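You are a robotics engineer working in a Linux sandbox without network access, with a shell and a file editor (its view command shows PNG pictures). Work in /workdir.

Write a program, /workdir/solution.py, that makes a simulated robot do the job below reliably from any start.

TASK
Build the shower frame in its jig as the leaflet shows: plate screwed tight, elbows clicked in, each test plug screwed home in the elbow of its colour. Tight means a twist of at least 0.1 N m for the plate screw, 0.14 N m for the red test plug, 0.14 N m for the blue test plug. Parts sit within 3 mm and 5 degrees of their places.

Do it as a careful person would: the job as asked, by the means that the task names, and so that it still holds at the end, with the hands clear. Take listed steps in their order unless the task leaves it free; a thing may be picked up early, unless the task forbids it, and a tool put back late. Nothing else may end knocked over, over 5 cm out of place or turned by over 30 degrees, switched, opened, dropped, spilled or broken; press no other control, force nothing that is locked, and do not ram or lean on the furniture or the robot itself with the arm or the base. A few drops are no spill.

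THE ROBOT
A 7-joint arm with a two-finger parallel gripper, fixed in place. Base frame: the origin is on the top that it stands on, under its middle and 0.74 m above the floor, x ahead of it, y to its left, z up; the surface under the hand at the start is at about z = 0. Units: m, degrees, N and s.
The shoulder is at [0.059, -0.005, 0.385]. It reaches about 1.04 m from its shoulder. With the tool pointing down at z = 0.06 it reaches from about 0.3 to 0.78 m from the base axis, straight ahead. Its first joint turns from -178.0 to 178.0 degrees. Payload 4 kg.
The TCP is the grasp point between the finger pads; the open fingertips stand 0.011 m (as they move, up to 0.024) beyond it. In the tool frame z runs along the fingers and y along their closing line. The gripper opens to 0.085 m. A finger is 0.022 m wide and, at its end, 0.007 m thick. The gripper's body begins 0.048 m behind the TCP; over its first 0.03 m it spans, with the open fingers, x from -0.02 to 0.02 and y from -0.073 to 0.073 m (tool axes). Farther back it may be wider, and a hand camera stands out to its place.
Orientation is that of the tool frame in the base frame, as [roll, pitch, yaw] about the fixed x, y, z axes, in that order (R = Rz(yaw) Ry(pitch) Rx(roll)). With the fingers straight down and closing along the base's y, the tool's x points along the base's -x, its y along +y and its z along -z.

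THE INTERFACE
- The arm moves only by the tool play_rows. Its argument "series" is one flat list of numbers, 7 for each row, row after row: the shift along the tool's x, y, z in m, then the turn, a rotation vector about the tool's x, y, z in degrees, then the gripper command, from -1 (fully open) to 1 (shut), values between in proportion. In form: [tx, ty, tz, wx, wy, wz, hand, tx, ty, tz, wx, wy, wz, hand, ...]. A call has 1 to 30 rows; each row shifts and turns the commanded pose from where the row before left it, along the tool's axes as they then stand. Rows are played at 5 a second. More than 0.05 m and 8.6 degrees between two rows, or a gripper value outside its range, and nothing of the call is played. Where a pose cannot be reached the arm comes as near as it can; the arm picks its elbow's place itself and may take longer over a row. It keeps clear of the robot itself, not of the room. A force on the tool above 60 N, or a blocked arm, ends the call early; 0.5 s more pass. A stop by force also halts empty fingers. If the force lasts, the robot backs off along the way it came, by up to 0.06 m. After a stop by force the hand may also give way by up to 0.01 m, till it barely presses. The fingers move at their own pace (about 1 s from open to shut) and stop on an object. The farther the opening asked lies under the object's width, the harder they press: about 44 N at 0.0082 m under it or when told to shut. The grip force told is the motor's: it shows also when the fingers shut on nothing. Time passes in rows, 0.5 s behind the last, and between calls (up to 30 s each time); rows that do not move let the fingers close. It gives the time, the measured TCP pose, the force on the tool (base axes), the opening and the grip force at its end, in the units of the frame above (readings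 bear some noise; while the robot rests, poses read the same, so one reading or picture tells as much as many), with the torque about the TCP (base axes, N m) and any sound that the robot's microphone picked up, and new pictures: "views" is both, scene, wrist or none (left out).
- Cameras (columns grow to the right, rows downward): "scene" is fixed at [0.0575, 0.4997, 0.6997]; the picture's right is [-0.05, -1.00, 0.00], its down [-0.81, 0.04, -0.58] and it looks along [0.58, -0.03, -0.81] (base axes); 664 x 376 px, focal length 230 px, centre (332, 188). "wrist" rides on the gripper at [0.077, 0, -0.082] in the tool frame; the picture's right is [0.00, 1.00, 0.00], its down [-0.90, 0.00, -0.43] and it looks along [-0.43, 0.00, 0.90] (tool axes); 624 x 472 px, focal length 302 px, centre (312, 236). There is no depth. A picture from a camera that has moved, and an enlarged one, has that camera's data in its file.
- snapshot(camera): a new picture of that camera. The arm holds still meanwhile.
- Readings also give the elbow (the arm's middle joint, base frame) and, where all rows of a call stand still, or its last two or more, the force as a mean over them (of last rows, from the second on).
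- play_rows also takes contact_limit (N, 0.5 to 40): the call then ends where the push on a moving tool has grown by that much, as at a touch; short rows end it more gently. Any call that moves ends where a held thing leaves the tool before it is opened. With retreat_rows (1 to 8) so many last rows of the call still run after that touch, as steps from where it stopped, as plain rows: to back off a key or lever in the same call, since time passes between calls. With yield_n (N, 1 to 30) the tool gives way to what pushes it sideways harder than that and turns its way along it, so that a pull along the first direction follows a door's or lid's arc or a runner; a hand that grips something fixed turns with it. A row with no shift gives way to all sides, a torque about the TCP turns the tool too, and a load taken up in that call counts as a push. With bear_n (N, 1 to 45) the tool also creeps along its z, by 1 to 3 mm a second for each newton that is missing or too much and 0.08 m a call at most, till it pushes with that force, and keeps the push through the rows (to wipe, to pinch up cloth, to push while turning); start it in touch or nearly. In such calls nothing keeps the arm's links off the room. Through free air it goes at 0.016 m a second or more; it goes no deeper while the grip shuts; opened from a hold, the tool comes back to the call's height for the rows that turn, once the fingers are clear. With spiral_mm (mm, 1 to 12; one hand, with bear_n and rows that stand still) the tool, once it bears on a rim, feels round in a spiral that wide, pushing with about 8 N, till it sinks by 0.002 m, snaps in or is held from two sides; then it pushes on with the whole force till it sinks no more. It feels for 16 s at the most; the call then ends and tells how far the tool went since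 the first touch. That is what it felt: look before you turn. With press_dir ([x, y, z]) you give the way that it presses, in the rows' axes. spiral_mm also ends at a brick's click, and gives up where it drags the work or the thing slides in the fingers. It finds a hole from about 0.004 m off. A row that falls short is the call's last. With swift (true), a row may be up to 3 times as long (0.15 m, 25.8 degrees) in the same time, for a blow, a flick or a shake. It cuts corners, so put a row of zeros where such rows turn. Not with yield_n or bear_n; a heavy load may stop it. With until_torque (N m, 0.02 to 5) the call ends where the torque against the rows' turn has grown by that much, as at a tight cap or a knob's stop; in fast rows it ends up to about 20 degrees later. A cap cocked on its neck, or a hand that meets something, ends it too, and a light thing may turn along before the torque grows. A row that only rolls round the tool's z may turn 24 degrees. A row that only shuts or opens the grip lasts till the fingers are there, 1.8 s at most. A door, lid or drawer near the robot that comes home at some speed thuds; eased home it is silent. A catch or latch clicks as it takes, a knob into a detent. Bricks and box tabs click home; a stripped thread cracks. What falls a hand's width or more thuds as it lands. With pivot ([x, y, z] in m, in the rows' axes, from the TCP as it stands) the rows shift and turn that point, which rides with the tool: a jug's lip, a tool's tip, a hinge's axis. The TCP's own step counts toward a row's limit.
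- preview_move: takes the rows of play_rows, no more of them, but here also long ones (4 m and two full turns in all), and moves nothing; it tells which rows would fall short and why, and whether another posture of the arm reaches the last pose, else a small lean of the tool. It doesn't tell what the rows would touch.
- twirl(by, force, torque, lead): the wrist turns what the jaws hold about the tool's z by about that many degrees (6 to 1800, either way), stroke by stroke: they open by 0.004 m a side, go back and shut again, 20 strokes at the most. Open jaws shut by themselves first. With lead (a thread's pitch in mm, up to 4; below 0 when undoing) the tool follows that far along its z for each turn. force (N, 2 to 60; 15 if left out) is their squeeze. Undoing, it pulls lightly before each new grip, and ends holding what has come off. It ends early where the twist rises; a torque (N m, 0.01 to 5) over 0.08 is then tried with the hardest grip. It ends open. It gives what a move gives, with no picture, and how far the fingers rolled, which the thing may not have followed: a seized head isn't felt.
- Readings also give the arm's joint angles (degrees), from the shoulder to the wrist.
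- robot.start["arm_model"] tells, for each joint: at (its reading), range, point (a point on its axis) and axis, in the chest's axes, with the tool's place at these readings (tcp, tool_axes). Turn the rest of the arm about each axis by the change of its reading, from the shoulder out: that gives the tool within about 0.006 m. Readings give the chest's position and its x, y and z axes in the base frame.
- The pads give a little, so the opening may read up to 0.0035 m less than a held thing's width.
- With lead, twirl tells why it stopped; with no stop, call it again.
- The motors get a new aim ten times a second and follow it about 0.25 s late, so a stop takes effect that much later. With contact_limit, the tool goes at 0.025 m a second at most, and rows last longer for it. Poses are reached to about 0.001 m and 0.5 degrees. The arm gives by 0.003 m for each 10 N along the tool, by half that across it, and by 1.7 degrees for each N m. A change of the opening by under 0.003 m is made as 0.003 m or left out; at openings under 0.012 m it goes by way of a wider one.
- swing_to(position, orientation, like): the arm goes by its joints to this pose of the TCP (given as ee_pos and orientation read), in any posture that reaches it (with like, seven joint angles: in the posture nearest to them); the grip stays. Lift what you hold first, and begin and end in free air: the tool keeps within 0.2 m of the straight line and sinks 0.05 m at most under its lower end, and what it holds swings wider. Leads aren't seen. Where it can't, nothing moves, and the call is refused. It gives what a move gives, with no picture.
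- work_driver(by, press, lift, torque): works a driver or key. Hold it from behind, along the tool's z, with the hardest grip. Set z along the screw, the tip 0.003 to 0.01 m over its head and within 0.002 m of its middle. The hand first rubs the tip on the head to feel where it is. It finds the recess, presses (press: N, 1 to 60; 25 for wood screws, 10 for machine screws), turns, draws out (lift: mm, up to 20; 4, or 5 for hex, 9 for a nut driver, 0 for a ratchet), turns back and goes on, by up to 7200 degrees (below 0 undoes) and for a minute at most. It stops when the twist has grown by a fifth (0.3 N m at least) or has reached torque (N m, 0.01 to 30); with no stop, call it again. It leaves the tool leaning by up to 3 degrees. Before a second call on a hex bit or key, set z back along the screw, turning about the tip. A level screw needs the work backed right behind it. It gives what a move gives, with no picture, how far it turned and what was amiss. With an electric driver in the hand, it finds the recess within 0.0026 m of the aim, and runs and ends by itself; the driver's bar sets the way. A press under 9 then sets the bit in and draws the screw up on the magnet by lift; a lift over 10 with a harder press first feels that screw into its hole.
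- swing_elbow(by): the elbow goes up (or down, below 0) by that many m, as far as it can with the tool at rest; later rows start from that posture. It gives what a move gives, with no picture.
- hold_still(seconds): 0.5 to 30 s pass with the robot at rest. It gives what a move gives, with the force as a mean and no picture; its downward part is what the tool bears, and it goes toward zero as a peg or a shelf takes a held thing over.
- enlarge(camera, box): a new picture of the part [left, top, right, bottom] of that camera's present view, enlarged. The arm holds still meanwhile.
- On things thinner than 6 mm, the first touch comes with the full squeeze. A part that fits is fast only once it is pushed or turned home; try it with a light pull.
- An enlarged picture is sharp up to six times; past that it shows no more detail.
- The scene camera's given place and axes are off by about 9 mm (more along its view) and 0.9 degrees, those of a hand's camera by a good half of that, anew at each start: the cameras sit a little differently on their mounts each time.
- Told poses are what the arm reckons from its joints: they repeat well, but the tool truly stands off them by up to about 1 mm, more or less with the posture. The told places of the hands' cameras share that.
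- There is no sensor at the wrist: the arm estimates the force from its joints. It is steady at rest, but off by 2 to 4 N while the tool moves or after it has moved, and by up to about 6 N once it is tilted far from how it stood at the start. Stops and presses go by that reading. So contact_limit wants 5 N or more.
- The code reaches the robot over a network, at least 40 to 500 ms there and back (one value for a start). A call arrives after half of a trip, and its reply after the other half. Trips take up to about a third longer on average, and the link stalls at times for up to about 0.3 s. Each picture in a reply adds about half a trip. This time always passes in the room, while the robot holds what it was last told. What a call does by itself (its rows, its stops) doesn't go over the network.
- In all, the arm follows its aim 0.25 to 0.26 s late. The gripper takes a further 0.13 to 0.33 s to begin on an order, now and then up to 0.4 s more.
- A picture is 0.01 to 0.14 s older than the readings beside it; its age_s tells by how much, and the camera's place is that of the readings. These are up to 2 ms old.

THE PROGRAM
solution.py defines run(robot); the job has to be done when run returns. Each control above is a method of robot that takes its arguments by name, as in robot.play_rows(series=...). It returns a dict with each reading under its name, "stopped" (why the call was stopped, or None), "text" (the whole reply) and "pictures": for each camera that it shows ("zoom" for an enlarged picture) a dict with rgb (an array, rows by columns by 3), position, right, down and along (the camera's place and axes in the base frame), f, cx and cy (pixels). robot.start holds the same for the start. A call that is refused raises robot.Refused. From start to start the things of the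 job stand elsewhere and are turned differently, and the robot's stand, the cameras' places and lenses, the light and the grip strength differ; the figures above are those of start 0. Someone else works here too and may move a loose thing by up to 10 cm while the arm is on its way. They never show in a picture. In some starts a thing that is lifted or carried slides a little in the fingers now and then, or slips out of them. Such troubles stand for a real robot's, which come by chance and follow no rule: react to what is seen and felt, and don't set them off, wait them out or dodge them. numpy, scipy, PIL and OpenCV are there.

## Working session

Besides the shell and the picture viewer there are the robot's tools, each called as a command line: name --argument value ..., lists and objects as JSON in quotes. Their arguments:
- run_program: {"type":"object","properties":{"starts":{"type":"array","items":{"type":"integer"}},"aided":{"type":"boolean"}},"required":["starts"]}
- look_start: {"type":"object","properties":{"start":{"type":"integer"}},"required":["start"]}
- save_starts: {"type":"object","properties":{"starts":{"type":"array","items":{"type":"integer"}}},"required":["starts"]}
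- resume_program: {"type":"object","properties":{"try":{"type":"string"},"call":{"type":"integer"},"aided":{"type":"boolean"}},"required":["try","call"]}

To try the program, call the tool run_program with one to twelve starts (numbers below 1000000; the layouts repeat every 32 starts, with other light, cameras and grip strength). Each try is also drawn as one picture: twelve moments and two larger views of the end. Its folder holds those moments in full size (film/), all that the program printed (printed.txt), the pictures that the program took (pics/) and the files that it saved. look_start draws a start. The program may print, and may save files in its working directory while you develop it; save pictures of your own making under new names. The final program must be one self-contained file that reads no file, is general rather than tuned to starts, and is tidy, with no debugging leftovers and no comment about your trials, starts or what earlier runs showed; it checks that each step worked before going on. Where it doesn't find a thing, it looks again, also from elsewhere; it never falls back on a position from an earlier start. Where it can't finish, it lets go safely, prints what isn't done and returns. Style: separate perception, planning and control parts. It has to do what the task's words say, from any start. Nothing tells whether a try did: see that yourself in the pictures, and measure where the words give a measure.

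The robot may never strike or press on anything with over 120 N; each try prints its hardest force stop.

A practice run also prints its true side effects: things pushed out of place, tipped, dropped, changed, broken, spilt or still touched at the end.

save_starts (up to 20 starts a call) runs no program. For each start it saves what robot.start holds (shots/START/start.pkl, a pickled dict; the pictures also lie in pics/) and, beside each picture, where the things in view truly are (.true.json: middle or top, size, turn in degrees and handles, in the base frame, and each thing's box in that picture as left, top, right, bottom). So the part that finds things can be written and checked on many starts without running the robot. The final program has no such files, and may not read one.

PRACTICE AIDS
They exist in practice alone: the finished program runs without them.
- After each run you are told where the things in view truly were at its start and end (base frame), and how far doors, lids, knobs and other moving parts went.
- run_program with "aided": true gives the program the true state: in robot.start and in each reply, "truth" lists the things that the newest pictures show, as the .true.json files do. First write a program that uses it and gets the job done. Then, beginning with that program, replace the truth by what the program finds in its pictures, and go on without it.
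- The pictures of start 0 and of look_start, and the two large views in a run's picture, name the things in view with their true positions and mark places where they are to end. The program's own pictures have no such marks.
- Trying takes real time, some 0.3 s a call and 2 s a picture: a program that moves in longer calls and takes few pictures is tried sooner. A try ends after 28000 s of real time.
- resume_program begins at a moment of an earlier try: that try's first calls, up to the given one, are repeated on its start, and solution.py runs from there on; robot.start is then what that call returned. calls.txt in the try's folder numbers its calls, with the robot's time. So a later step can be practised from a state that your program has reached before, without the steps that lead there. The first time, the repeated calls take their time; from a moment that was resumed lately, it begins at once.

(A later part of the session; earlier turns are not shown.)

```bash
cd /workdir; cat src/70_job.py
```

```text
# =============================================================================
# The job, in the leaflet's order
# =============================================================================

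SCREW_TWIST, PLUG_TWIST = 0.1, 0.3


def either_way(pose):
    return [pose, pose @ turn(EZ, 180)]


def round_about(*radii):
    """Offsets at which to try for a hole: the middle, and then rings round it."""
    return [(0, 0)] + [(radius * np.cos(angle), radius * np.sin(angle)) for ring, radius in enumerate(radii)
                       for angle in np.linspace(0, 2 * np.pi, 5 + 3 * ring)[:-1] + ring]


class Builder(Handler):
    """The steps of the job. Each starts with an empty hand and may be begun anew after a Trouble."""

    def install(self, thing, grasps, seats, guides, height, entry, tries, peeks=(), snug=None, above=1.5 * MM):
        """Takes a part to one of its seats() and sees that it sits there."""
        number = self.fetch(thing, grasps, seats())
        self.line_up(lambda: seats()[number], height, guides, peeks)
        place = self.lower(seats()[number], entry, tries, above=above)
        if snug is not None:
            self.arm.move(shift(*snug) @ place @ inv(self.load.hold), 0.002)
        self.let_go()
        thing.pose = place
        if not self.sits(thing):
            raise Trouble(f"the {thing.name} doesn't sit in its place")

    def sits(self, thing):
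        """Whether a part is seen level and at its height, close to where it should be."""
        place = thing.pose
        thing.lost = not self.refit(thing, self.views_round(thing.middle, 0.15 + 0.5 * thing.size, 2, 25), 4, 3, tilt=1.5)
        off = apply(thing.pose, thing.shape.probes) - apply(place, thing.shape.probes)
        thing.lost |= off[:, 2].max() > 5.5 * MM or np.hypot(*off.mean(0)[:2]) > 4 * MM
        if not thing.lost:
            thing.pose = flat(*thing.pose[:2, 3], place[2, 3], heading(thing.pose[:3, 0]))
        return not thing.lost

    def fit_stud(self, stud, side):
        jig = self.scene.jig
        self.install(stud, stud_grasps(), lambda: either_way(jig.pose @ shift(0, side * 135 * MM, 15 * MM)),
                     [jig], 0.04, 0.022, round_about(1.5), [jig.pose[:3, 1] * -side * 0.065 + (0, 0, 0.015)],
                     snug=jig.pose[:3, :3] @ (1.6, 1.6, 0) * MM, above=3 * MM)

    def fit_noggin(self, noggin, side):
        scene = self.scene

        def seats():
            ends = []
            for stud in scene.studs:
                far = np.sign(stud.pose[:3, 0] @ scene.jig.pose[:3, 0])
                ends.append(apply(stud.pose, (far * side * 60 * MM, 0, 31 * MM)))
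            return either_way(flat(*np.mean(ends, axis=0), heading(ends[1] - ends[0])))

        tries = [(x, 0) for x in (0, 0.6, -0.6, 1.2, -1.2, 1.8, -1.8)]
        peeks = [scene.jig.pose[:3, 1] * s * 0.09 + (0, 0, 0.03) for s in SIDES]
        self.install(noggin, noggin_grasps(), seats, scene.studs, 0.045, 0.035, tries, peeks, above=7 * MM)

    def plate_seat(self):
        scene = self.scene
        return min(either_way(scene.drilled_noggin.pose @ shift(z=32 * MM)),
                   key=lambda pose: pose[:3, 0] @ scene.jig.pose[:3, 1])

    def fit_plate(self):
        scene = self.scene
        self.install(scene.plate, plate_grasps(), lambda: [self.plate_seat()], [scene.drilled_noggin], 0.02, 0.005,
                     [(0, 0)], [scene.jig.pose[:3, 0] * -0.06 + (0, 0, 0.03)], above=3.5 * MM)

    def square_plate(self):
        """Sees that the loose plate lies square over its holes; if it doesn't, slides it there."""
        scene, arm, plate = self.scene, self.arm, self.scene.plate
        for tries in range(4):
            plate.pose = flat(*plate.pose[:2, 3], self.plate_seat()[2, 3], heading(plate.pose[:3, 0]))
            views = [self.look_down_at(plate.middle, 0.22)]
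            if not (self.refit(plate, views, 4, 0) or self.refit(plate, self.views_round(plate.middle, 0.25), 9, 0)):
                self.hunt(plate)
            self.refit(scene.drilled_noggin, views, 2, 0)
            seat = self.plate_seat()
            distance, angle = gap(plate.pose, seat)
            if distance < 1.3 * MM and angle < 0.7 or tries == 3:
                break
            if distance > 0.02 or angle > 25 or angle_between(plate.pose[:3, 2], EZ) > 3:
                self.fit_plate()
                continue
            grasp = min(pinches([(0, 0, 3, 0, 0)], 52), key=lambda grasp: self.reach.strain(seat @ grasp.tool))
            tool = flat(*plate.pose[:2, 3], seat[2, 3], heading(plate.pose[:3, 0])) @ grasp.tool
            arm.grip(66 * MM)
            self.travel(shift(z=0.03) @ tool)
            arm.settle(shift(z=0.02) @ tool)
            if arm.move(tool, 0.004, contact_limit=8):
                arm.grip(0)
                arm.move(seat @ grasp.tool, 0.001, rest=1)
                arm.grip(66 * MM)
                plate.pose = seat
            arm.move(shift(z=0.04) @ arm.aim, 0.015)
        if distance > 2.5 * MM or angle > 2:
            raise Trouble("the mixer plate lies askew")

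    def stand_screw(self, screw):
        """Takes a lying screw slantwise and lets it down into a hole of the stand."""
        stand = self.scene.stand

        def seats():
            return [stand.pose @ flat(x * MM, 0, 28 * MM, yaw) for x in (-22, 22) for yaw in range(0, 360, 15)]

        if stand.pose is None or not self.refit(stand, [self.look_down_at(stand.middle, 0.18)], 4):
            self.hunt(stand)
        number = self.fetch(screw, slanted_screw_grasps(), seats(), feel=True)
        self.line_up(lambda: seats()[number], 8 * MM, [stand])
        seat = seats()[number]
        tips = apply(seat @ inv(self.load.hold), hand_shape(0.011).probes)[:, 2].min() - stand.pose[2, 3] - 15 * MM
        self.lower(shift(z=-tips) @ seat, 6 * MM + tips, round_about(1.6, 3), 6, 2.5 * MM)
        self.let_go(3 * MM)
        screw.pose = flat(*seat[:2, 3], stand.pose[2, 3] + 23 * MM, 0)

    def insert_screw(self, screw, side):
        """Takes a screw by way of the stand and lets it down through the plate into its insert."""
        if screw.pose is None or screw.lost:
            self.hunt(screw)
        if angle_between(screw.pose[:3, 2], EZ) > 30:
            self.stand_screw(screw)
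        self.square_plate()
        mouth = self.plate_seat() @ shift(side * 25 * MM)
        found = fit(bore_shape(), mouth, [self.look_down_at(mouth[:3, 3], 0.15, 0.01)], (2 * MM, 2 * MM, 0, 0, 0, 0))
        if found.support < 0.4:
            raise Trouble("the insert doesn't show through the plate's hole")
        seat = found.pose @ shift(z=9 * MM)
        screw.pose = flat(*screw.pose[:3, 3], heading(mouth[:3, 0]))
        self.pick(screw, upright_screw_grasps([90]), [seat], height=0.014)
        self.line_up(lambda: seat, 0.016, [])
        self.straighten((0, 0, -0.016))
        self.lower(seat, 0.014, round_about(1.4, 2.6), 6, 2.5 * MM)
        self.let_go(2 * MM, 0.016)
        screw.pose = seat
        if not self.refit(screw, [self.look_at(screw)], 1.5, 3):
            screw.lost = True
            raise Trouble(f"the {screw.name} doesn't stand in its insert")

    def hover_over(self, thing, opening, height, roll):
        """Brings the fingers over the axis of a screw or plug, turned back by roll for a stroke."""
        self.arm.grip(opening)
        self.travel(tool_down(thing.pose[:3, 3] + height * EZ, self.reach.azimuth(thing.pose[:3, 3]) + roll))

    def turn_screw(self, screw, tight):
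        """Turns a screw by its head till that is just over the plate, or else on till the pads slide round it."""
        arm, opening = self.arm, 15 * MM
        self.hover_over(screw, opening, 0.04, 110)
        if not self.refit(screw, [self.look_at(screw)], 2, 3):
            raise Trouble(f"the {screw.name} doesn't show in its insert")
        yaw, plate = heading(arm.aim[:3, 0]), self.plate_seat()[2, 3] + 3 * MM
        arm.settle(tool_down((*screw.pose[:2, 3], screw.pose[2, 3] + 6 * MM + fingertip(opening)), yaw))
        arm.move(tool_down((*screw.pose[:2, 3], plate - 4 * MM + fingertip(opening)), yaw), 0.0015, contact_limit=6)
        touch = arm.pose[2, 3]
        if abs(touch - fingertip(opening) - plate) > 2 * MM:
            raise Trouble(f"the fingers don't get down round the {screw.name}")
        plate, before, stuck = touch - fingertip(opening), None, 0

        def stroke(degrees, rate, clear, **options):
            arm.move(tool_down((*screw.pose[:2, 3], touch + clear), yaw), 0.002, rest=1)
            arm.trust_readings()
            arm.grip(0)
            through = arm.roll(degrees, rate, **options)
            held = arm.opening > 9 * MM
            if not held:
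                arm.move(shift(z=4 * MM) @ arm.aim, 0.002)
            arm.grip(opening)
            arm.roll(-((yaw - heading(arm.aim[:3, 0]) + 30) % 360 - 30), rest=1)
            return held, through

        for _ in range(24):
            left = screw.pose[2, 3] - plate
            if left < 1.3 * MM and not tight:
                return arm.move(shift(z=0.04) @ arm.aim, 0.01)
            degrees = 225 if left > 1.3 * MM else 135
            clear = max(left - 2.5 * MM, 0.25 * MM + min(degrees / 330 * MM, max(left, 0)))
            held, _ = stroke(degrees, 22.5 if left > 1.3 * MM else 15, 0.2 * MM if stuck else clear)
            view = self.look_at(screw)
            if not (self.refit(screw, [view], 0.4, 2) or self.refit(screw, [view], 1.5, 1)):
                raise Trouble(f"the {screw.name} doesn't show in its insert")
            still = before is not None and looks_the_same(before, view, apply(screw.pose, (0, 0, 4 * MM)), 2.8 * MM)
            before, stuck = view, stuck + held if still else 0
            if stuck == 2:
                break
        if stuck < 2 or screw.pose[2, 3] - plate > 1.5 * MM:
            raise Trouble(f"the {screw.name} doesn't go home")
        felt = 0
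        for _ in range(8):
            stroke(24, 3, 0)
            felt += stroke(20, 4, 0.2 * MM, until_torque=SCREW_TWIST) == (True, False)
            if felt == 2:
                return arm.move(shift(z=0.04) @ arm.aim, 0.01)
        raise Trouble(f"the {screw.name} is home, but its twist wasn't felt")

    def elbow_seat(self, colour):
        scene = self.scene
        ring = apply(scene.plate.pose, ((75 if colour == "blue" else -75) * MM, 0, 3 * MM))
        clip = min(apply(scene.clip_noggin.pose, [(s * 75 * MM, 0, 0) for s in SIDES]),
                   key=lambda point: np.linalg.norm(point - ring))
        return flat(*ring, heading(clip - ring))

    def lay_elbow(self, colour):
        """Lays an elbow with its foot in the ring of its colour and its pipe in the clip."""
        scene = self.scene
        views = self.views_round(apply(self.elbow_seat(colour), (0.05, 0, 0)), 0.24, 2)
        for guide in (scene.plate, scene.clip_noggin):
            if not self.refit(guide, views, 4, 0):
                raise Trouble(f"the {guide.name} doesn't show in its place")
        self.install(scene.elbows[colour], elbow_grasps(), lambda: [shift(z=MM) @ self.elbow_seat(colour)], [],
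                     0.03, 0.014, round_about(1.2))

    def click_in(self, colour):
        """Presses on an elbow's socket, or beside it if the plug is in it, till it snaps."""
        arm, elbow = self.arm, self.scene.elbows[colour]
        spot, opening, height = (0, 0, 40 * MM), 19 * MM, 0.012
        if self.scene.plugs[colour].riding:
            spot, opening, height = (36 * MM, 0, 23 * MM), 0, 0.07
        yaw = heading(elbow.pose[:3, 0]) + 180 if opening == 0 else self.reach.azimuth(elbow.pose[:3, 3])
        arm.heard = []
        return self.press_down(tool_down(apply(elbow.pose, spot) + fingertip(opening) * EZ, yaw), opening, height,
                               lambda: "snap" in arm.heard)

    def fit_elbow(self, colour):
        self.lay_elbow(colour)
        if not self.click_in(colour):
            raise Trouble(f"the {colour} elbow didn't click")

    def set_plug(self, colour):
        """Stands a plug in the thread of its elbow."""
        scene, plug, elbow = self.scene, self.scene.plugs[colour], self.scene.elbows[colour]
        if not self.refit(elbow, [self.look_down_at(elbow.pose[:3, 3] + 0.03 * EZ, 0.19)], 3, 0):
            raise Trouble(f"the {elbow.name} doesn't show in its place")
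        seats = [flat(*elbow.pose[:2, 3], elbow.pose[2, 3] + 33 * MM, yaw) for yaw in range(0, 360, 30)]
        seat = seats[self.fetch(plug, plug_grasps(), seats)]
        self.line_up(lambda: seat, 0.02, [])
        self.lower(shift(z=2.5 * MM) @ seat, 9 * MM, round_about(1.2, 2.4), 6, 2.5 * MM, 0)
        self.let_go()
        plug.pose = seat
        plug.lost = not self.refit(plug, [self.look_at(plug)], 1.5, 3)
        if plug.lost:
            raise Trouble(f"the {plug.name} doesn't stand in its elbow")

    def find_plug(self, colour):
        """Sees how a plug stands in its elbow, whichever way it is turned."""
        plug, elbow = self.scene.plugs[colour], self.scene.elbows[colour]
        views = self.views_round(elbow.pose[:3, 3] + 0.05 * EZ, 0.19, 2)
        found = max((fit(plug.shape, shift(z=30 * MM) @ elbow.pose @ turn(EZ, spin), views, (2 * MM, 2 * MM, 3 * MM, 0, 0, 14),
                         self.scene.bodies(plug)) for spin in plug.spins), key=lambda found: found.merit)
        if found.merit < plug.sure:
            raise Trouble(f"the {plug.name} doesn't show in its elbow")
        plug.pose = flat(*found.pose[:3, 3], heading(found.pose[:3, 0]))

    def tighten_plug(self, colour):
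        """Turns a plug with the fingers loose round its wing, like a spanner, till the wing pries them apart."""
        arm, plug, elbow = self.arm, self.scene.plugs[colour], self.scene.elbows[colour]
        out, tight, opening = self.reach.azimuth(plug.pose[:3, 3]), False, 13.5 * MM

        def pries():
            arm.roll(-6)
            for _ in range(8):
                arm.roll(2.5, rest=1)
                if arm.opening > opening + 2.2 * MM:
                    return True
            return False

        for _ in range(16):
            self.secure(colour)
            self.hover_over(plug, opening, 0.07, 50 + wrap(heading(plug.pose[:3, 0]) - out - 50, 180))
            if not self.refit(plug, [self.look_at(plug)], 1.5, 1.5):
                self.find_plug(colour)
                continue
            left = plug.pose[2, 3] - elbow.pose[2, 3] - 27.5 * MM
            if tight and left < 2 * MM:
                return
            yaw = heading(arm.aim[:3, 0]) + wrap(heading(plug.pose[:3, 0]) - heading(arm.aim[:3, 0]), 180)
            tool = tool_down(plug.pose[:3, 3] + (20 * MM + fingertip(opening)) * EZ, yaw)
            arm.settle(shift(z=0.02) @ tool)
            if not arm.move(tool, 0.005, contact_limit=6):
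                arm.move(shift(z=0.025) @ arm.aim, 0.01)
                self.find_plug(colour)
                continue
            through = arm.roll(min(190, wrap(yaw - out) + 130), 6.5 if left < 1.8 * MM else 15, until_torque=PLUG_TWIST)
            tight = (not through or arm.opening > opening + 1.5 * MM) and pries()
            turned = max(0, (yaw - heading(arm.pose[:3, 0]) + 20) % 360 - 30 - 6 * tight)
            arm.roll(-10 - 6 * tight)
            arm.grip(2 * opening)
            arm.move(shift(z=0.025) @ arm.aim, 0.01)
            plug.pose = plug.pose @ turn(EZ, -turned) @ shift(z=-turned / 360 * 1.8 * MM)
        raise Trouble(f"the {plug.name} doesn't go home")

    def secure(self, colour):
        """Clicks an elbow in again, with its plug, if it was heard to pop out."""
        plug, elbow = self.scene.plugs[colour], self.scene.elbows[colour]
        plug.riding |= [sound for sound in self.arm.heard if sound in ("pop", "snap")][-1:] == ["pop"]
        if plug.riding and not (self.sits(elbow) and self.click_in(colour)):
            self.fit_elbow(colour)
        plug.riding = False

    def inspect(self):
        """Measures the finished frame against the jig."""
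        scene = self.scene
        places = [(scene.studs[0], 0, -135, 15, 0), (scene.studs[1], 0, 135, 15, 0),
                  (scene.drilled_noggin, 60, 0, 46, 90), (scene.clip_noggin, -60, 0, 46, 90), (scene.plate, 60, 0, 78, 90),
                  (scene.elbows["red"], 60, 75, 81, 0), (scene.elbows["blue"], 60, -75, 81, 0)]
        self.arm.grip(FULL_OPENING)
        views = self.views_round(apply(scene.jig.pose, (0, 0, 0.06)), 0.33)
        self.refit(scene.jig, views, 1.5, 0)
        for thing, x, y, z, yaw in places:
            thing.pose[2, 3] = scene.jig.pose[2, 3] + z * MM
            seen = self.refit(thing, views, 4, 0)
            distance, angle = min((gap(thing.pose, place) for place in either_way(scene.jig.pose @ flat(x * MM, y * MM, z * MM, yaw))),
                                  key=lambda both: both[1])
            if not seen or distance > 3 * MM or angle > 5:
                print(f"the {thing.name} isn't seen in its place" + f": {distance / MM:.1f} mm, {angle:.1f} degrees off" * seen)

    def steps(self):
        scene, partial = self.scene, functools.partial
        return [("survey of the bench", self.survey),
                *[(f"{name} stud in the jig", lambda i=i: self.fit_stud(scene.studs[i], SIDES[i]))
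                  for i, name in enumerate(("right", "left"))],
                ("drilled noggin on the studs", partial(self.fit_noggin, scene.drilled_noggin, 1)),
                ("clip noggin on the studs", partial(self.fit_noggin, scene.clip_noggin, -1)),
                ("mixer plate on the drilled noggin", self.fit_plate),
                *[(f"{screw.name} in its insert", partial(self.insert_screw, screw, side))
                  for screw, side in zip(scene.screws, SIDES)],
                *[(f"{screw.name} run down", partial(self.turn_screw, screw, False)) for screw in scene.screws],
                ("mixer plate square", self.square_plate),
                *[(f"{screw.name} tight", partial(self.turn_screw, screw, True)) for screw in scene.screws],
                *[(f"{colour} elbow clicked in", partial(self.fit_elbow, colour)) for colour in COLOURS],
                *[step for colour in COLOURS for step in (
                    (f"{colour} test plug in its elbow", partial(self.set_plug, colour)),
                    (f"{colour} test plug tight", partial(self.tighten_plug, colour)))],
                ("inspection of the frame", self.inspect)]

    def free_hand(self):
        """Puts down what the fingers hold, or else lets go and rises a little."""
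        arm = self.arm
        if self.load:
            self.put_aside()
        elif arm.pose[2, 3] < 0.17:
            arm.grip(min(FULL_OPENING, max(arm.opening + 5 * MM, 15 * MM)))
            arm.move(shift(*0.04 * way_out(arm.aim)) @ arm.aim, 0.01)

    def withdraw(self):
        self.free_hand()
        self.arm.grip(FULL_OPENING)
        self.travel(self.reach.polar(0.36, self.reach.azimuth(self.arm.aim[:3, 3]), 0.33))

    def attempt(self, name, step):
        """Tries a step a few times. Tells whether it worked."""
        for tries in range(7):
            try:
                if tries:
                    self.free_hand()
                step()
                return True
            except (Trouble, self.arm.robot.Refused) as trouble:
                print(f"{name}: {trouble}")
        return False


def run(robot):
    builder = Builder(robot)
    steps = builder.steps()
    while steps and builder.attempt(*steps[0]):
        steps.pop(0)
    builder.attempt("hand clear", builder.withdraw)
    print("not done: " + "; ".join(name for name, _ in steps) if steps else "the shower frame is built")
```

```bash
cd /workdir; grep -v '^ *$' runs/050_start172/log.txt | cut -c1-200 | sed -n '120,200p' | grep -v '^  #' ; echo ----; grep -v '^  #' runs/050_start172/log.txt | cut -c1-200 | sed -n '45,120p'; grep -n 'thud' runs/050_start172/log.txt | cut -c1-260
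```

```text
 round red test plug s0.67 n281
 round blue test plug s0.61 n292
 round screwdriver s0.65 n64
 fit27 refit second plate screw s0.65 n294 (551.0 -405.8 5.3 y80.46 t78.8) d[0.96 0.61 1.33][-0.22  0.    0.04]
 fit28 refit second plate screw s0.64 n305 (551.0 -406.3 5.6 y80.15 t78.8) d[-0.4  -0.06 -0.46][ 0.3  -0.   -0.06]
 fit29 weigh second plate screw s0.53 n214 d[ 0.28 -1.21 -0.03][ 3.19 -0.48 -0.13]
!!! second plate screw in its insert: the second plate screw has left the fingers
 hunt second plate screw (474.4 -29.0 -0.3 y121.54 t4.0)
----
!!! second plate screw in its insert: can't find the second plate screw
 hunt second plate screw (474.4 -29.0 -0.3 y121.54 t4.0)
  truth mixer plate [0.356, 0.065, 0.088] -90.0 t0;
!!! second plate screw in its insert: can't find the second plate screw
 hunt second plate screw (474.4 -29.0 -0.3 y121.54 t4.0)
  truth mixer plate [0.356, 0.065, 0.088] -90.0 t0;
!!! second plate screw in its insert: can't find the second plate screw
 hunt second plate screw (474.4 -29.0 -0.3 y121.54 t4.0)
  truth mixer plate [0.356, 0.065, 0.088] -90.0 t0;
!!! second plate screw in its insert: can't find the second plate screw
  truth housed stud [0.296, 0.2, 0.047] 0.0 t0; housed stud [0.295, -0.07, 0.047] 0.0 t0; drilled noggin [0.355, 0.065, 0.062] 90.0 t0; clip noggin [0.236, 0.065, 0.075] 90.0 t0; mixer plate [0.356, 0
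Traceback (most recent call last):
  File "solution.py", line 2649, in run
    if not ok: raise Trouble('GAVE UP ' + name)
               ^^^^^^^^^^^^^^^^^^^^^^^^^^^^^^^^
<run_path>.Trouble: GAVE UP second plate screw in its insert

!!! <run_path>.Trouble: GAVE UP second plate screw in its insert
65:  #350 swing_to 0 {'like': [-27, 12, 0, 134, 112, -25, -45]} t759.2 [584.6, -169.2, 222.7] [170.8, -40.0, 44.8] F[0.2, 0.1, -0.4] T[0.05, -0.09, -0.02] w0.0 g44 q[-36, 38, 3, 106, 110, -42, -43] ez0.71 heard: thud stopped: the held thing left the tool; the 
147:  #428 swing_to 0 {'like': [-21, 52, 0, 91, -23, 60, -23]} t941.6 [481.1, -42.0, 133.7] [-175.7, 24.2, -56.4] F[1.2, 0.1, -0.7] T[0.14, 0.08, 0.07] w0.0 g44 q[-17, 48, 2, 96, -24, 56, -21] ez0.67 heard: thud stopped: the held thing left the tool; the comma
```

```bash
cd /workdir; cat src/60_skills.py
```

```text
# =============================================================================
# Skills: looking, finding, picking up and putting down
# =============================================================================

class Looker:
    """Takes the hand about by free ways and keeps the scene up to date."""

    def __init__(self, robot):
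        self.arm, self.camera, self.scene = Arm(robot), Camera(), Scene()
        self.reach = Reach(robot.start)
        self.planner = Planner(self.reach, self.scene)
        self.first_picture = robot.start["pictures"]["wrist"]
        self.load, self.overview, self.specks, self.blanks = None, [], [], []

    def travel(self, goal):
        """Takes the hand to a pose by a free way."""
        arm, step = self.arm, 0.03 if self.load else 0.042
        for _ in range(6):
            up, hops, down = self.planner.route(arm.aim, arm.joints, goal, arm.opening, self.load)
            if gap(up[0], up[-1])[0] > self.planner.NO_CLIMB:
                arm.follow(paced(up, step))
                self.check_load()
                continue
            there = all(self.hop(joints) for joints in hops)
            if there and np.any(np.greater(gap(down[0], goal), (0.01 * MM, 0.01))):
                there = arm.follow(paced(down, step), rest=2)
            self.check_load()
            if there:
                return arm.trust_readings()
        raise Trouble(f"the arm didn't get through: {arm.stopped or 'it fell short'}")

    def hop(self, joints):
        """Swings the arm into a posture or, if that is refused, takes the tool along the same way by rows."""
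        arm, reach = self.arm, self.reach
        try:
            return arm.swing(reach.pose_of(joints), joints)
        except arm.robot.Refused:
            return arm.follow(paced([arm.aim, *reach.sweep(arm.joints, joints)[1:]], 0.03), rest=2)

    def visit(self, spots):
        """Takes the open hand to the first of some poses to which there is a free way."""
        self.arm.grip(FULL_OPENING)
        for spot in itertools.islice(spots, 8):
            with contextlib.suppress(NoWay):
                return self.travel(spot)
        raise NoWay("found no place to look from")

    def check_load(self):
        if self.load and self.arm.opening < self.load.width - min(4 * MM, self.load.width / 2):
            thing, hold, _ = self.load
            thing.pose, self.load = self.arm.pose @ hold, None
            thing.pose[2, 3], thing.lost = self.scene.level, True
            raise Trouble(f"the {thing.name} has left the fingers")

    def look(self, point=None, radius=None):
        """A view from where the hand is, enlarged round a point if a radius is given."""
        state = self.arm.pose, self.arm.opening, self.camera, self.load
        box = radius and View(self.first_picture, *state).box_round(point + np.vstack([np.eye(3), -np.eye(3)]) * radius)
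        return View(self.arm.picture(box), *state)

    def look_at(self, thing):
        """A view that is enlarged if the thing is small."""
        return self.look() if thing.size > 0.06 else self.look(thing.middle, thing.size / 2 + 8 * MM)

    def look_down_at(self, point, distance, radius=None):
        """A view from about straight over a point."""
        self.visit(self.planner.viewpoints(point, distance, self.arm.aim, self.camera.mount))
        return self.look(point, radius)

    def sweep(self, azimuths, roll, leans):
        for azimuth, lean in zip(azimuths, itertools.cycle(leans)):
            self.travel(self.reach.polar(0.36, azimuth, 0.36, roll, (lean, -10)))
            self.overview.append(self.look())

    def overlook(self):
        """Sweeps the camera over the whole bench, there and back."""
        scene, self.overview = self.scene, []
        self.arm.grip(FULL_OPENING)
        self.sweep((80, 50, 20, -10), 90, (18, 0))
        jig = scene.jig.pose
        if jig is None:
            matches = scene.chart(self.overview).match(scene.jig.pattern, scene.jig.yaws, scene.vacant, 1)
            jig = matches[0][1] if matches else np.eye(4)
        ahead = heading(jig[:3, 0])
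        self.sweep(np.arange(-40, ahead - 71, -30), 90, (0,))
        self.sweep(np.linspace(ahead - 75, min(ahead + 78, 85), 6), -90, (-18, -18, 0, -18, -8, -8))
        return self.overview

    def survey(self):
        """Calibrates the camera and finds the jig and the kit."""
        arm, scene = self.arm, self.scene
        arm.move(shift(z=max(0, 0.36 - arm.pose[2, 3])) @ arm.pose)
        self.overlook()
        scene.level = self.camera.calibrate(self.overview)
        chart = scene.chart(self.overview)
        if not scene.search(chart, scene.jig):
            raise Trouble("can't find the jig")
        for thing in scene.things:
            if thing.pattern and thing.pose is None:
                scene.search(chart, thing)
        self.specks = scene.specks(chart)[:8]
        if all(stud.pose is not None for stud in scene.studs):
            scene.studs.sort(key=lambda stud: stud.pose[:3, 3] @ scene.jig.pose[:3, 1])

    def views_round(self, point, distance, count=3, apart=15, radius=None, taken=()):
        """Views of a spot from a few sides, which lie so many degrees apart and from those already taken."""
        views, mount = [], self.camera.mount
        self.arm.grip(FULL_OPENING)
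        for spot in self.planner.viewpoints(point, distance, self.arm.aim, mount):
            eye = (spot @ mount)[:3, 3]
            if all(angle_between(eye - point, view.pose[:3, 3] - point) > apart for view in [*taken, *views]):
                with contextlib.suppress(NoWay):
                    self.travel(spot)
                    views.append(self.look(point, radius))
            if len(views) == count:
                break
        if not views:
            raise NoWay("found no place to look from")
        return views

    def hunt(self, thing):
        """Finds a thing that isn't where it was, or whose place isn't known."""
        last, near = thing.pose, None if thing.pose is None else thing.middle
        thing.pose = None
        try:
            found = self.hunt_screw(thing, near) if thing in self.scene.screws else self.hunt_part(thing, near, last)
        finally:
            thing.lost = thing.pose is None
            thing.pose = last if thing.lost else thing.pose
        if not found:
            raise Trouble(f"can't find the {thing.name}")

    def look_round(self, thing):
        """Sees whether the loose things near one still lie where they did, and finds those that don't."""
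        others = [other for other in self.scene.loose_near(thing, 0.2) if not other.lost]
        view = self.look_down_at(thing.middle, 0.33) if others else None
        for other in others:
            found = fit(other.shape, other.pose, [view], (3 * MM, 3 * MM, 0, 0, 0, 2), self.scene.bodies(other))
            if found.count > 50 and found.support < 0.7 * other.sure:
                with contextlib.suppress(Trouble):
                    self.hunt(other)

    def hunt_part(self, thing, near, last):
        """Looks round a point and then all over the bench: for the thing on its foot, and else on any side."""
        scene = self.scene
        for centre, span in [(near, 0.25)] * (near is not None) + [(scene.jig.pose[:3, 3], 0.7)]:
            views = self.views_round(centre, 0.36, 4) if centre is near else self.overlook()
            if scene.search(scene.chart(views, centre[:2], (span + 0.1, span + 0.1)), thing, 0.68 * (thing.colours is not None)):
                return True
            if centre is near and scene.search_from(views, thing, [last], 0.72):
                return True
            if thing.colours is not None:
                spot = scene.guess(views, thing, centre[:2], span)
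                views = self.views_round(spot, 0.19 + 0.45 * thing.size, 5, 28)
                if scene.search_anyhow(views, thing, spot[:2], 0.06 + 0.6 * thing.size):
                    return True
        return False

    def hunt_screw(self, screw, near):
        """Takes a close look at one speck after another, and from two more sides at what seems to be a screw."""
        scene = self.scene

        def fresh(points, count):
            return [point for point in points if all(np.linalg.norm(point - blank) > 8 * MM for blank in self.blanks)][:count]

        def specks():
            if near is not None:
                chart = scene.chart(self.views_round(near, 0.27), near[:2], (0.2, 0.2))
                yield from sorted(fresh(scene.specks(chart), 4), key=lambda point: np.linalg.norm(point - near))
            while self.specks:
                yield self.specks.pop(0)
            yield from fresh(scene.specks(scene.chart(self.overlook())), 8)

        for point in specks():
            with contextlib.suppress(NoWay):
                if not scene.vacant(point[None, :2])[0]:
                    continue
                self.blanks.append(point)
                view = self.look_down_at(point, 0.17, 0.025)
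                if (scene.search_screw(screw, point, [view])
                        and self.refit(screw, self.views_round(screw.middle, 0.17, 2, 20, 0.025, [view]), 2, 1.5)):
                    self.blanks = []
                    return True
            screw.pose = None
        return False

    def refit(self, thing, views, reach, height=1.0, frame=None, tilt=0.0):
        """Corrects a thing's pose, which may be off by reach and height millimetres. Tells whether it showed."""
        others = self.scene.bodies(thing, self.load and self.load.thing)
        slack = (reach * MM, reach * MM, height * MM, tilt, tilt, min(15, np.degrees(2 * reach * MM / thing.size)))
        found = fit(thing.shape, thing.pose, views, slack, others, shift(*thing.middle) if frame is None else frame)
        if found.support > thing.sure and found.count > 30:
            thing.pose = found.pose
            return True
        return False

    def sight(self, thing, tool):
        """Views a thing from near, if it can be done with the hand turned like the given tool pose."""
        distance, mount = 0.15 + 0.5 * thing.size, self.camera.mount
        spots = [shift(*(thing.middle - apply(tool, mount[:3, 3] + scale * distance * turn(EY, -22)[:3, 2]))) @ tool
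                 for scale in (1, 1.15, 0.9, 1.4)]
        self.visit(spot for spot in itertools.chain(spots, self.planner.viewpoints(thing.middle, distance, tool, mount))
                   if self.planner.effort(spot) < 2.5 and self.planner.clearance(spot, FULL_OPENING) > 0.015)
        return self.look_at(thing)


class Handler(Looker):
    """Picks things up and sets them down."""

    def fetch(self, thing, grasps, seats, **how):
        """Takes a thing up for one of the seats, by way of free bench if it lies badly. Returns that seat's number."""
        planner, screw = self.planner, thing in self.scene.screws
        for moved in range(4):
            if thing.pose is None or thing.lost:
                self.hunt(thing)
            self.look_round(thing)
            if planner.choose(thing, grasps, seats, 3 if screw and not moved else np.inf):
                break
            way = planner.way_to_turn(thing, grasps[0], seats[0][:3, 3]) if screw else planner.way_to_clear(thing)
            if way:
                self.relocate(thing, *way, **how)
            else:
                self.make_room(thing)
        return self.pick(thing, grasps, seats, **how)

    def relocate(self, thing, grasps, spots, **how):
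        self.set_down(spots[self.pick(thing, grasps, spots, **how)])

    def make_room(self, thing):
        """Takes away a loose part that hems a thing in, or else drags the thing into the open."""
        scene = self.scene
        for other in scene.loose_near(thing, 0.05):
            way = other not in (scene.stand, scene.driver) and not other.lost and self.planner.way_to_clear(other)
            if way:
                self.relocate(other, *way)
                return self.hunt(other)
        self.drag(thing)

    def drag(self, thing):
        """Slides a hemmed-in part into the open under the tips of the shut fingers, if it still lies there."""
        arm = self.arm
        if self.refit(thing, self.views_round(thing.middle, 0.17 + 0.45 * thing.size, 2, 25), 6, 1.5):
            tool, slide = self.planner.way_to_drag(thing)
            arm.grip(0)
            self.travel(shift(z=0.03) @ tool)
            if not arm.move(shift(z=-6 * MM) @ tool, 0.002, contact_limit=6):
                arm.move(slide @ arm.aim, 0.003, bear_n=8, press_dir=(-tool[2, :3]).tolist())
                arm.aim, thing.pose = arm.pose, slide @ thing.pose
            arm.move(shift(z=0.035) @ arm.aim, 0.01)
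        thing.lost = True

    def approach(self, thing, grasps, seats):
        """Brings the open fingers over a thing, looking as they go. Returns the grasp, the seat and the way left."""
        def plan():
            choice = self.planner.choose(thing, grasps, seats)
            if choice is None:
                raise Trouble(f"found no way to take the {thing.name}")
            return choice

        for _ in range(3):
            if thing.pose is None or thing.lost:
                self.hunt(thing)
            tilt = 4.0 * (thing not in self.scene.screws and thing.size < 0.1 and angle_between(thing.pose[:3, 2], EZ) > 5)
            thing.lost = not self.refit(thing, [self.sight(thing, plan()[0].on(thing))], 8, 1.5, tilt=tilt)
            if thing.lost:
                continue
            grasp, seat, opening = plan()
            tool, body = grasp.on(thing), apply(thing.pose, thing.shape.probes)
            near = body[np.linalg.norm(body - tool[:3, 3], axis=1) < 0.12]
            rise = (near[:, 2].max() + 0.012 - apply(tool, hand_shape(round(opening, 3)).probes)[:, 2].min()) * way_out(tool)
            self.arm.grip(opening)
            self.planner.failed.append(tool)
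            self.travel(shift(*rise) @ tool)
            thing.lost = not self.refit(thing, [self.look_at(thing)], 3, tilt=tilt)
            if not thing.lost:
                return grasp, seat, rise
        raise Trouble(f"the {thing.name} isn't where it was seen")

    def pick(self, thing, grasps, seats, feel=False, height=0.012):
        """Takes a thing up so that it can go on one of the seats. Returns that seat's number.

        With feel, the fingertips go down till they touch what the thing lies on.
        """
        arm = self.arm
        grasp, seat, rise = self.approach(thing, grasps, seats)
        tool = grasp.on(thing)
        arm.settle(shift(*rise) @ tool)
        if arm.move(shift(z=4 * MM * feel) @ tool, 0.005, contact_limit=9) and feel:
            arm.move(shift(z=-3 * MM) @ tool, 0.0015, contact_limit=6)
            thing.pose[2, 3] += np.clip((arm.pose - tool)[2, 3], -1.5 * MM, 1.5 * MM)
        if (arm.pose - tool)[2, 3] > 3 * MM:
            raise Trouble(f"the fingers met something on their way down to the {thing.name}")
        self.lift(thing, grasp, height)
        self.planner.failed.pop()
        return [other is seat for other in seats].index(True)

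    def lift(self, thing, grasp, height):
        """Shuts the fingers on a thing, raises it a little and sees how it sits."""
        arm = self.arm
        arm.grip(0)
        tumbled = thing not in self.scene.screws and angle_between(thing.pose[:3, 2], EZ) > 15
        wider = 2 * MM + 3 * MM * tumbled + 0.035 * abs(grasp.askew[1, 2])
        if not (3 * MM < arm.opening if grasp.rough else -4 * MM < arm.opening - grasp.width < wider):
            thing.lost = tumbled
            raise Trouble(f"the fingers closed to {arm.opening / MM:.0f} mm on the {thing.name}")
        width = 6 * MM if grasp.rough else min(arm.opening, grasp.width)
        self.load = Load(thing, grasp.askew @ inv(arm.pose) @ thing.pose, width)
        arm.move(shift(z=height) @ arm.aim, 0.008, rest=1)
        if not grasp.rough:
            self.weigh_up(self.look_at_load())

    def look_at_load(self):
        self.check_load()
        self.load.thing.pose = self.arm.pose @ self.load.hold
        return self.look_at(self.load.thing)

    def weigh_up(self, view):
        """Sees how the load sits in the fingers, where it may have slid."""
        thing, hold, width = self.load
        pads = view.tool @ shift(z=fingertip(view.opening) - min(0.01, width / 3))

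        def settled(pose, slide, sag):
            return fit(thing.shape, pose, [view], (slide, 1.5 * MM, slide, 1.5, sag, 1.5), frame=pads)

        found = settled(view.tool @ hold, MM, 1.5)
        slid = settled(settled(view.tool @ hold, 2.5 * MM if thing.size < 0.03 else 14 * MM, 10).pose, MM, 1.5)
        found = slid if slid.support > found.support + (0.15 if thing.size < 0.03 else 0.03) else found
        if found.support < thing.sure:
            raise Trouble(f"can't make out the {thing.name} in the fingers")
        self.load = Load(thing, inv(view.tool) @ found.pose, width)

    def straighten(self, tip):
        """Takes a round load to hang along the fingers, its tip where it was seen, if it nearly does."""
        hold = self.load.hold
        if angle_between(hold[:3, 2], -EZ) < 4:
            straight = tool_down((0, 0, 0), heading(hold[:3, 0]))
            self.load = self.load._replace(hold=shift(*(apply(hold, tip) - apply(straight, tip))) @ straight)

    def line_up(self, seat, height, guides, peeks=()):
        """Brings the load to a height over seat(), which follows the guides as they are seen again."""
        views = []
        for peek in peeks:
            spots = [shift(*np.multiply(peek, scale)) @ shift(z=height) @ seat() @ inv(self.load.hold)
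                     for scale in (1, 0.7, 0.4)]
            for spot in [spot for spot in spots if self.planner.is_free([spot, spot], 0.015, self.arm.opening, self.load)][:1]:
                self.travel(spot)
                views.append(self.look())
        self.travel(shift(z=height) @ seat() @ inv(self.load.hold))
        views.append(self.look_at_load())
        self.weigh_up(views[-1])
        for guide in guides:
            self.refit(guide, views, 2, frame=seat() if len(guides) == 1 else None)

    def lower(self, seat, entry, offsets, force=10, above=1.5 * MM, beyond=2.5 * MM):
        """Sets the load on its seat, slowly from the entry height on. Returns the seat as it was felt.

        Where the load is pushed aside on its way it follows that push; where it meets a rim it tries beside it.
        """
        arm, offsets, followed = self.arm, list(offsets), 0
        place = seat @ shift(*(np.array(offsets.pop(0)) * MM))
        while True:
            tool = place @ inv(self.load.hold)
            arm.settle(shift(z=entry) @ tool)
            arm.move(shift(z=-beyond) @ tool, 0.002, contact_limit=force)
            self.check_load()
            left = arm.pose @ self.load.hold - place
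            if left[2, 3] < above:
                return place
            if np.hypot(*left[:2, 3]) > 0.9 * MM and followed < 3:
                place, followed = shift(*(1.3 * left[:2, 3])) @ place, followed + 1
            elif offsets:
                place = seat @ shift(*(np.array(offsets.pop(0)) * MM))
            else:
                raise Trouble(f"the {self.load.thing.name} stays {left[2, 3] / MM:.0f} mm over its seat")

    def let_go(self, spare=4 * MM, rise=0.05):
        """Opens the fingers and rises clear of the load."""
        arm, (thing, hold, _) = self.arm, self.load
        thing.pose, self.load = arm.pose @ hold, None
        arm.grip(min(FULL_OPENING, max(arm.opening + 2 * spare + 2 * MM, 13 * MM)))
        arm.move(shift(*rise * way_out(arm.aim)) @ arm.aim, 0.02, rest=1)

    def put_aside(self):
        """Sets the load down on free bench or, if there is no way there, on what lies under it."""
        thing, hold, width = self.load
        thing.pose = self.arm.pose @ hold
        for spot in self.planner.places_to_release(thing, Grasp(inv(hold), width, (), 0)):
            with contextlib.suppress(NoWay):
                return self.set_down(spot)
        self.sink()
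        self.planner.failed.append(thing.pose @ inv(hold))

    def set_down(self, spot):
        self.travel(shift(z=0.02) @ spot @ inv(self.load.hold))
        self.sink()

    def sink(self):
        """Lowers the load till it touches, and lets it go."""
        arm, (thing, hold, _) = self.arm, self.load
        height = apply(arm.aim @ hold, thing.shape.probes)[:, 2].min() - self.scene.level
        arm.move(shift(z=-height - 4 * MM) @ arm.aim, 0.003, contact_limit=7)
        self.check_load()
        self.let_go()
        thing.lost = thing not in self.scene.screws

    def press_down(self, tool, opening, height, done):
        """Comes down from a height and presses with the fingertips, harder and harder till done() is true."""
        arm = self.arm
        arm.grip(opening)
        self.travel(shift(z=height) @ tool)
        arm.settle(shift(z=height - 2 * MM) @ tool)
        if not arm.move(shift(z=-5 * MM) @ tool, 0.002, contact_limit=6):
            for force in (25, 35, 45):
                if not done():
                    arm.bear(force)
            if not done():
                arm.move(shift(z=-2.5 * MM) @ arm.aim, 0.001, rest=2)
            arm.bear(2)
        arm.move(shift(z=0.03 + height) @ arm.aim, 0.01)
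        return done()
```

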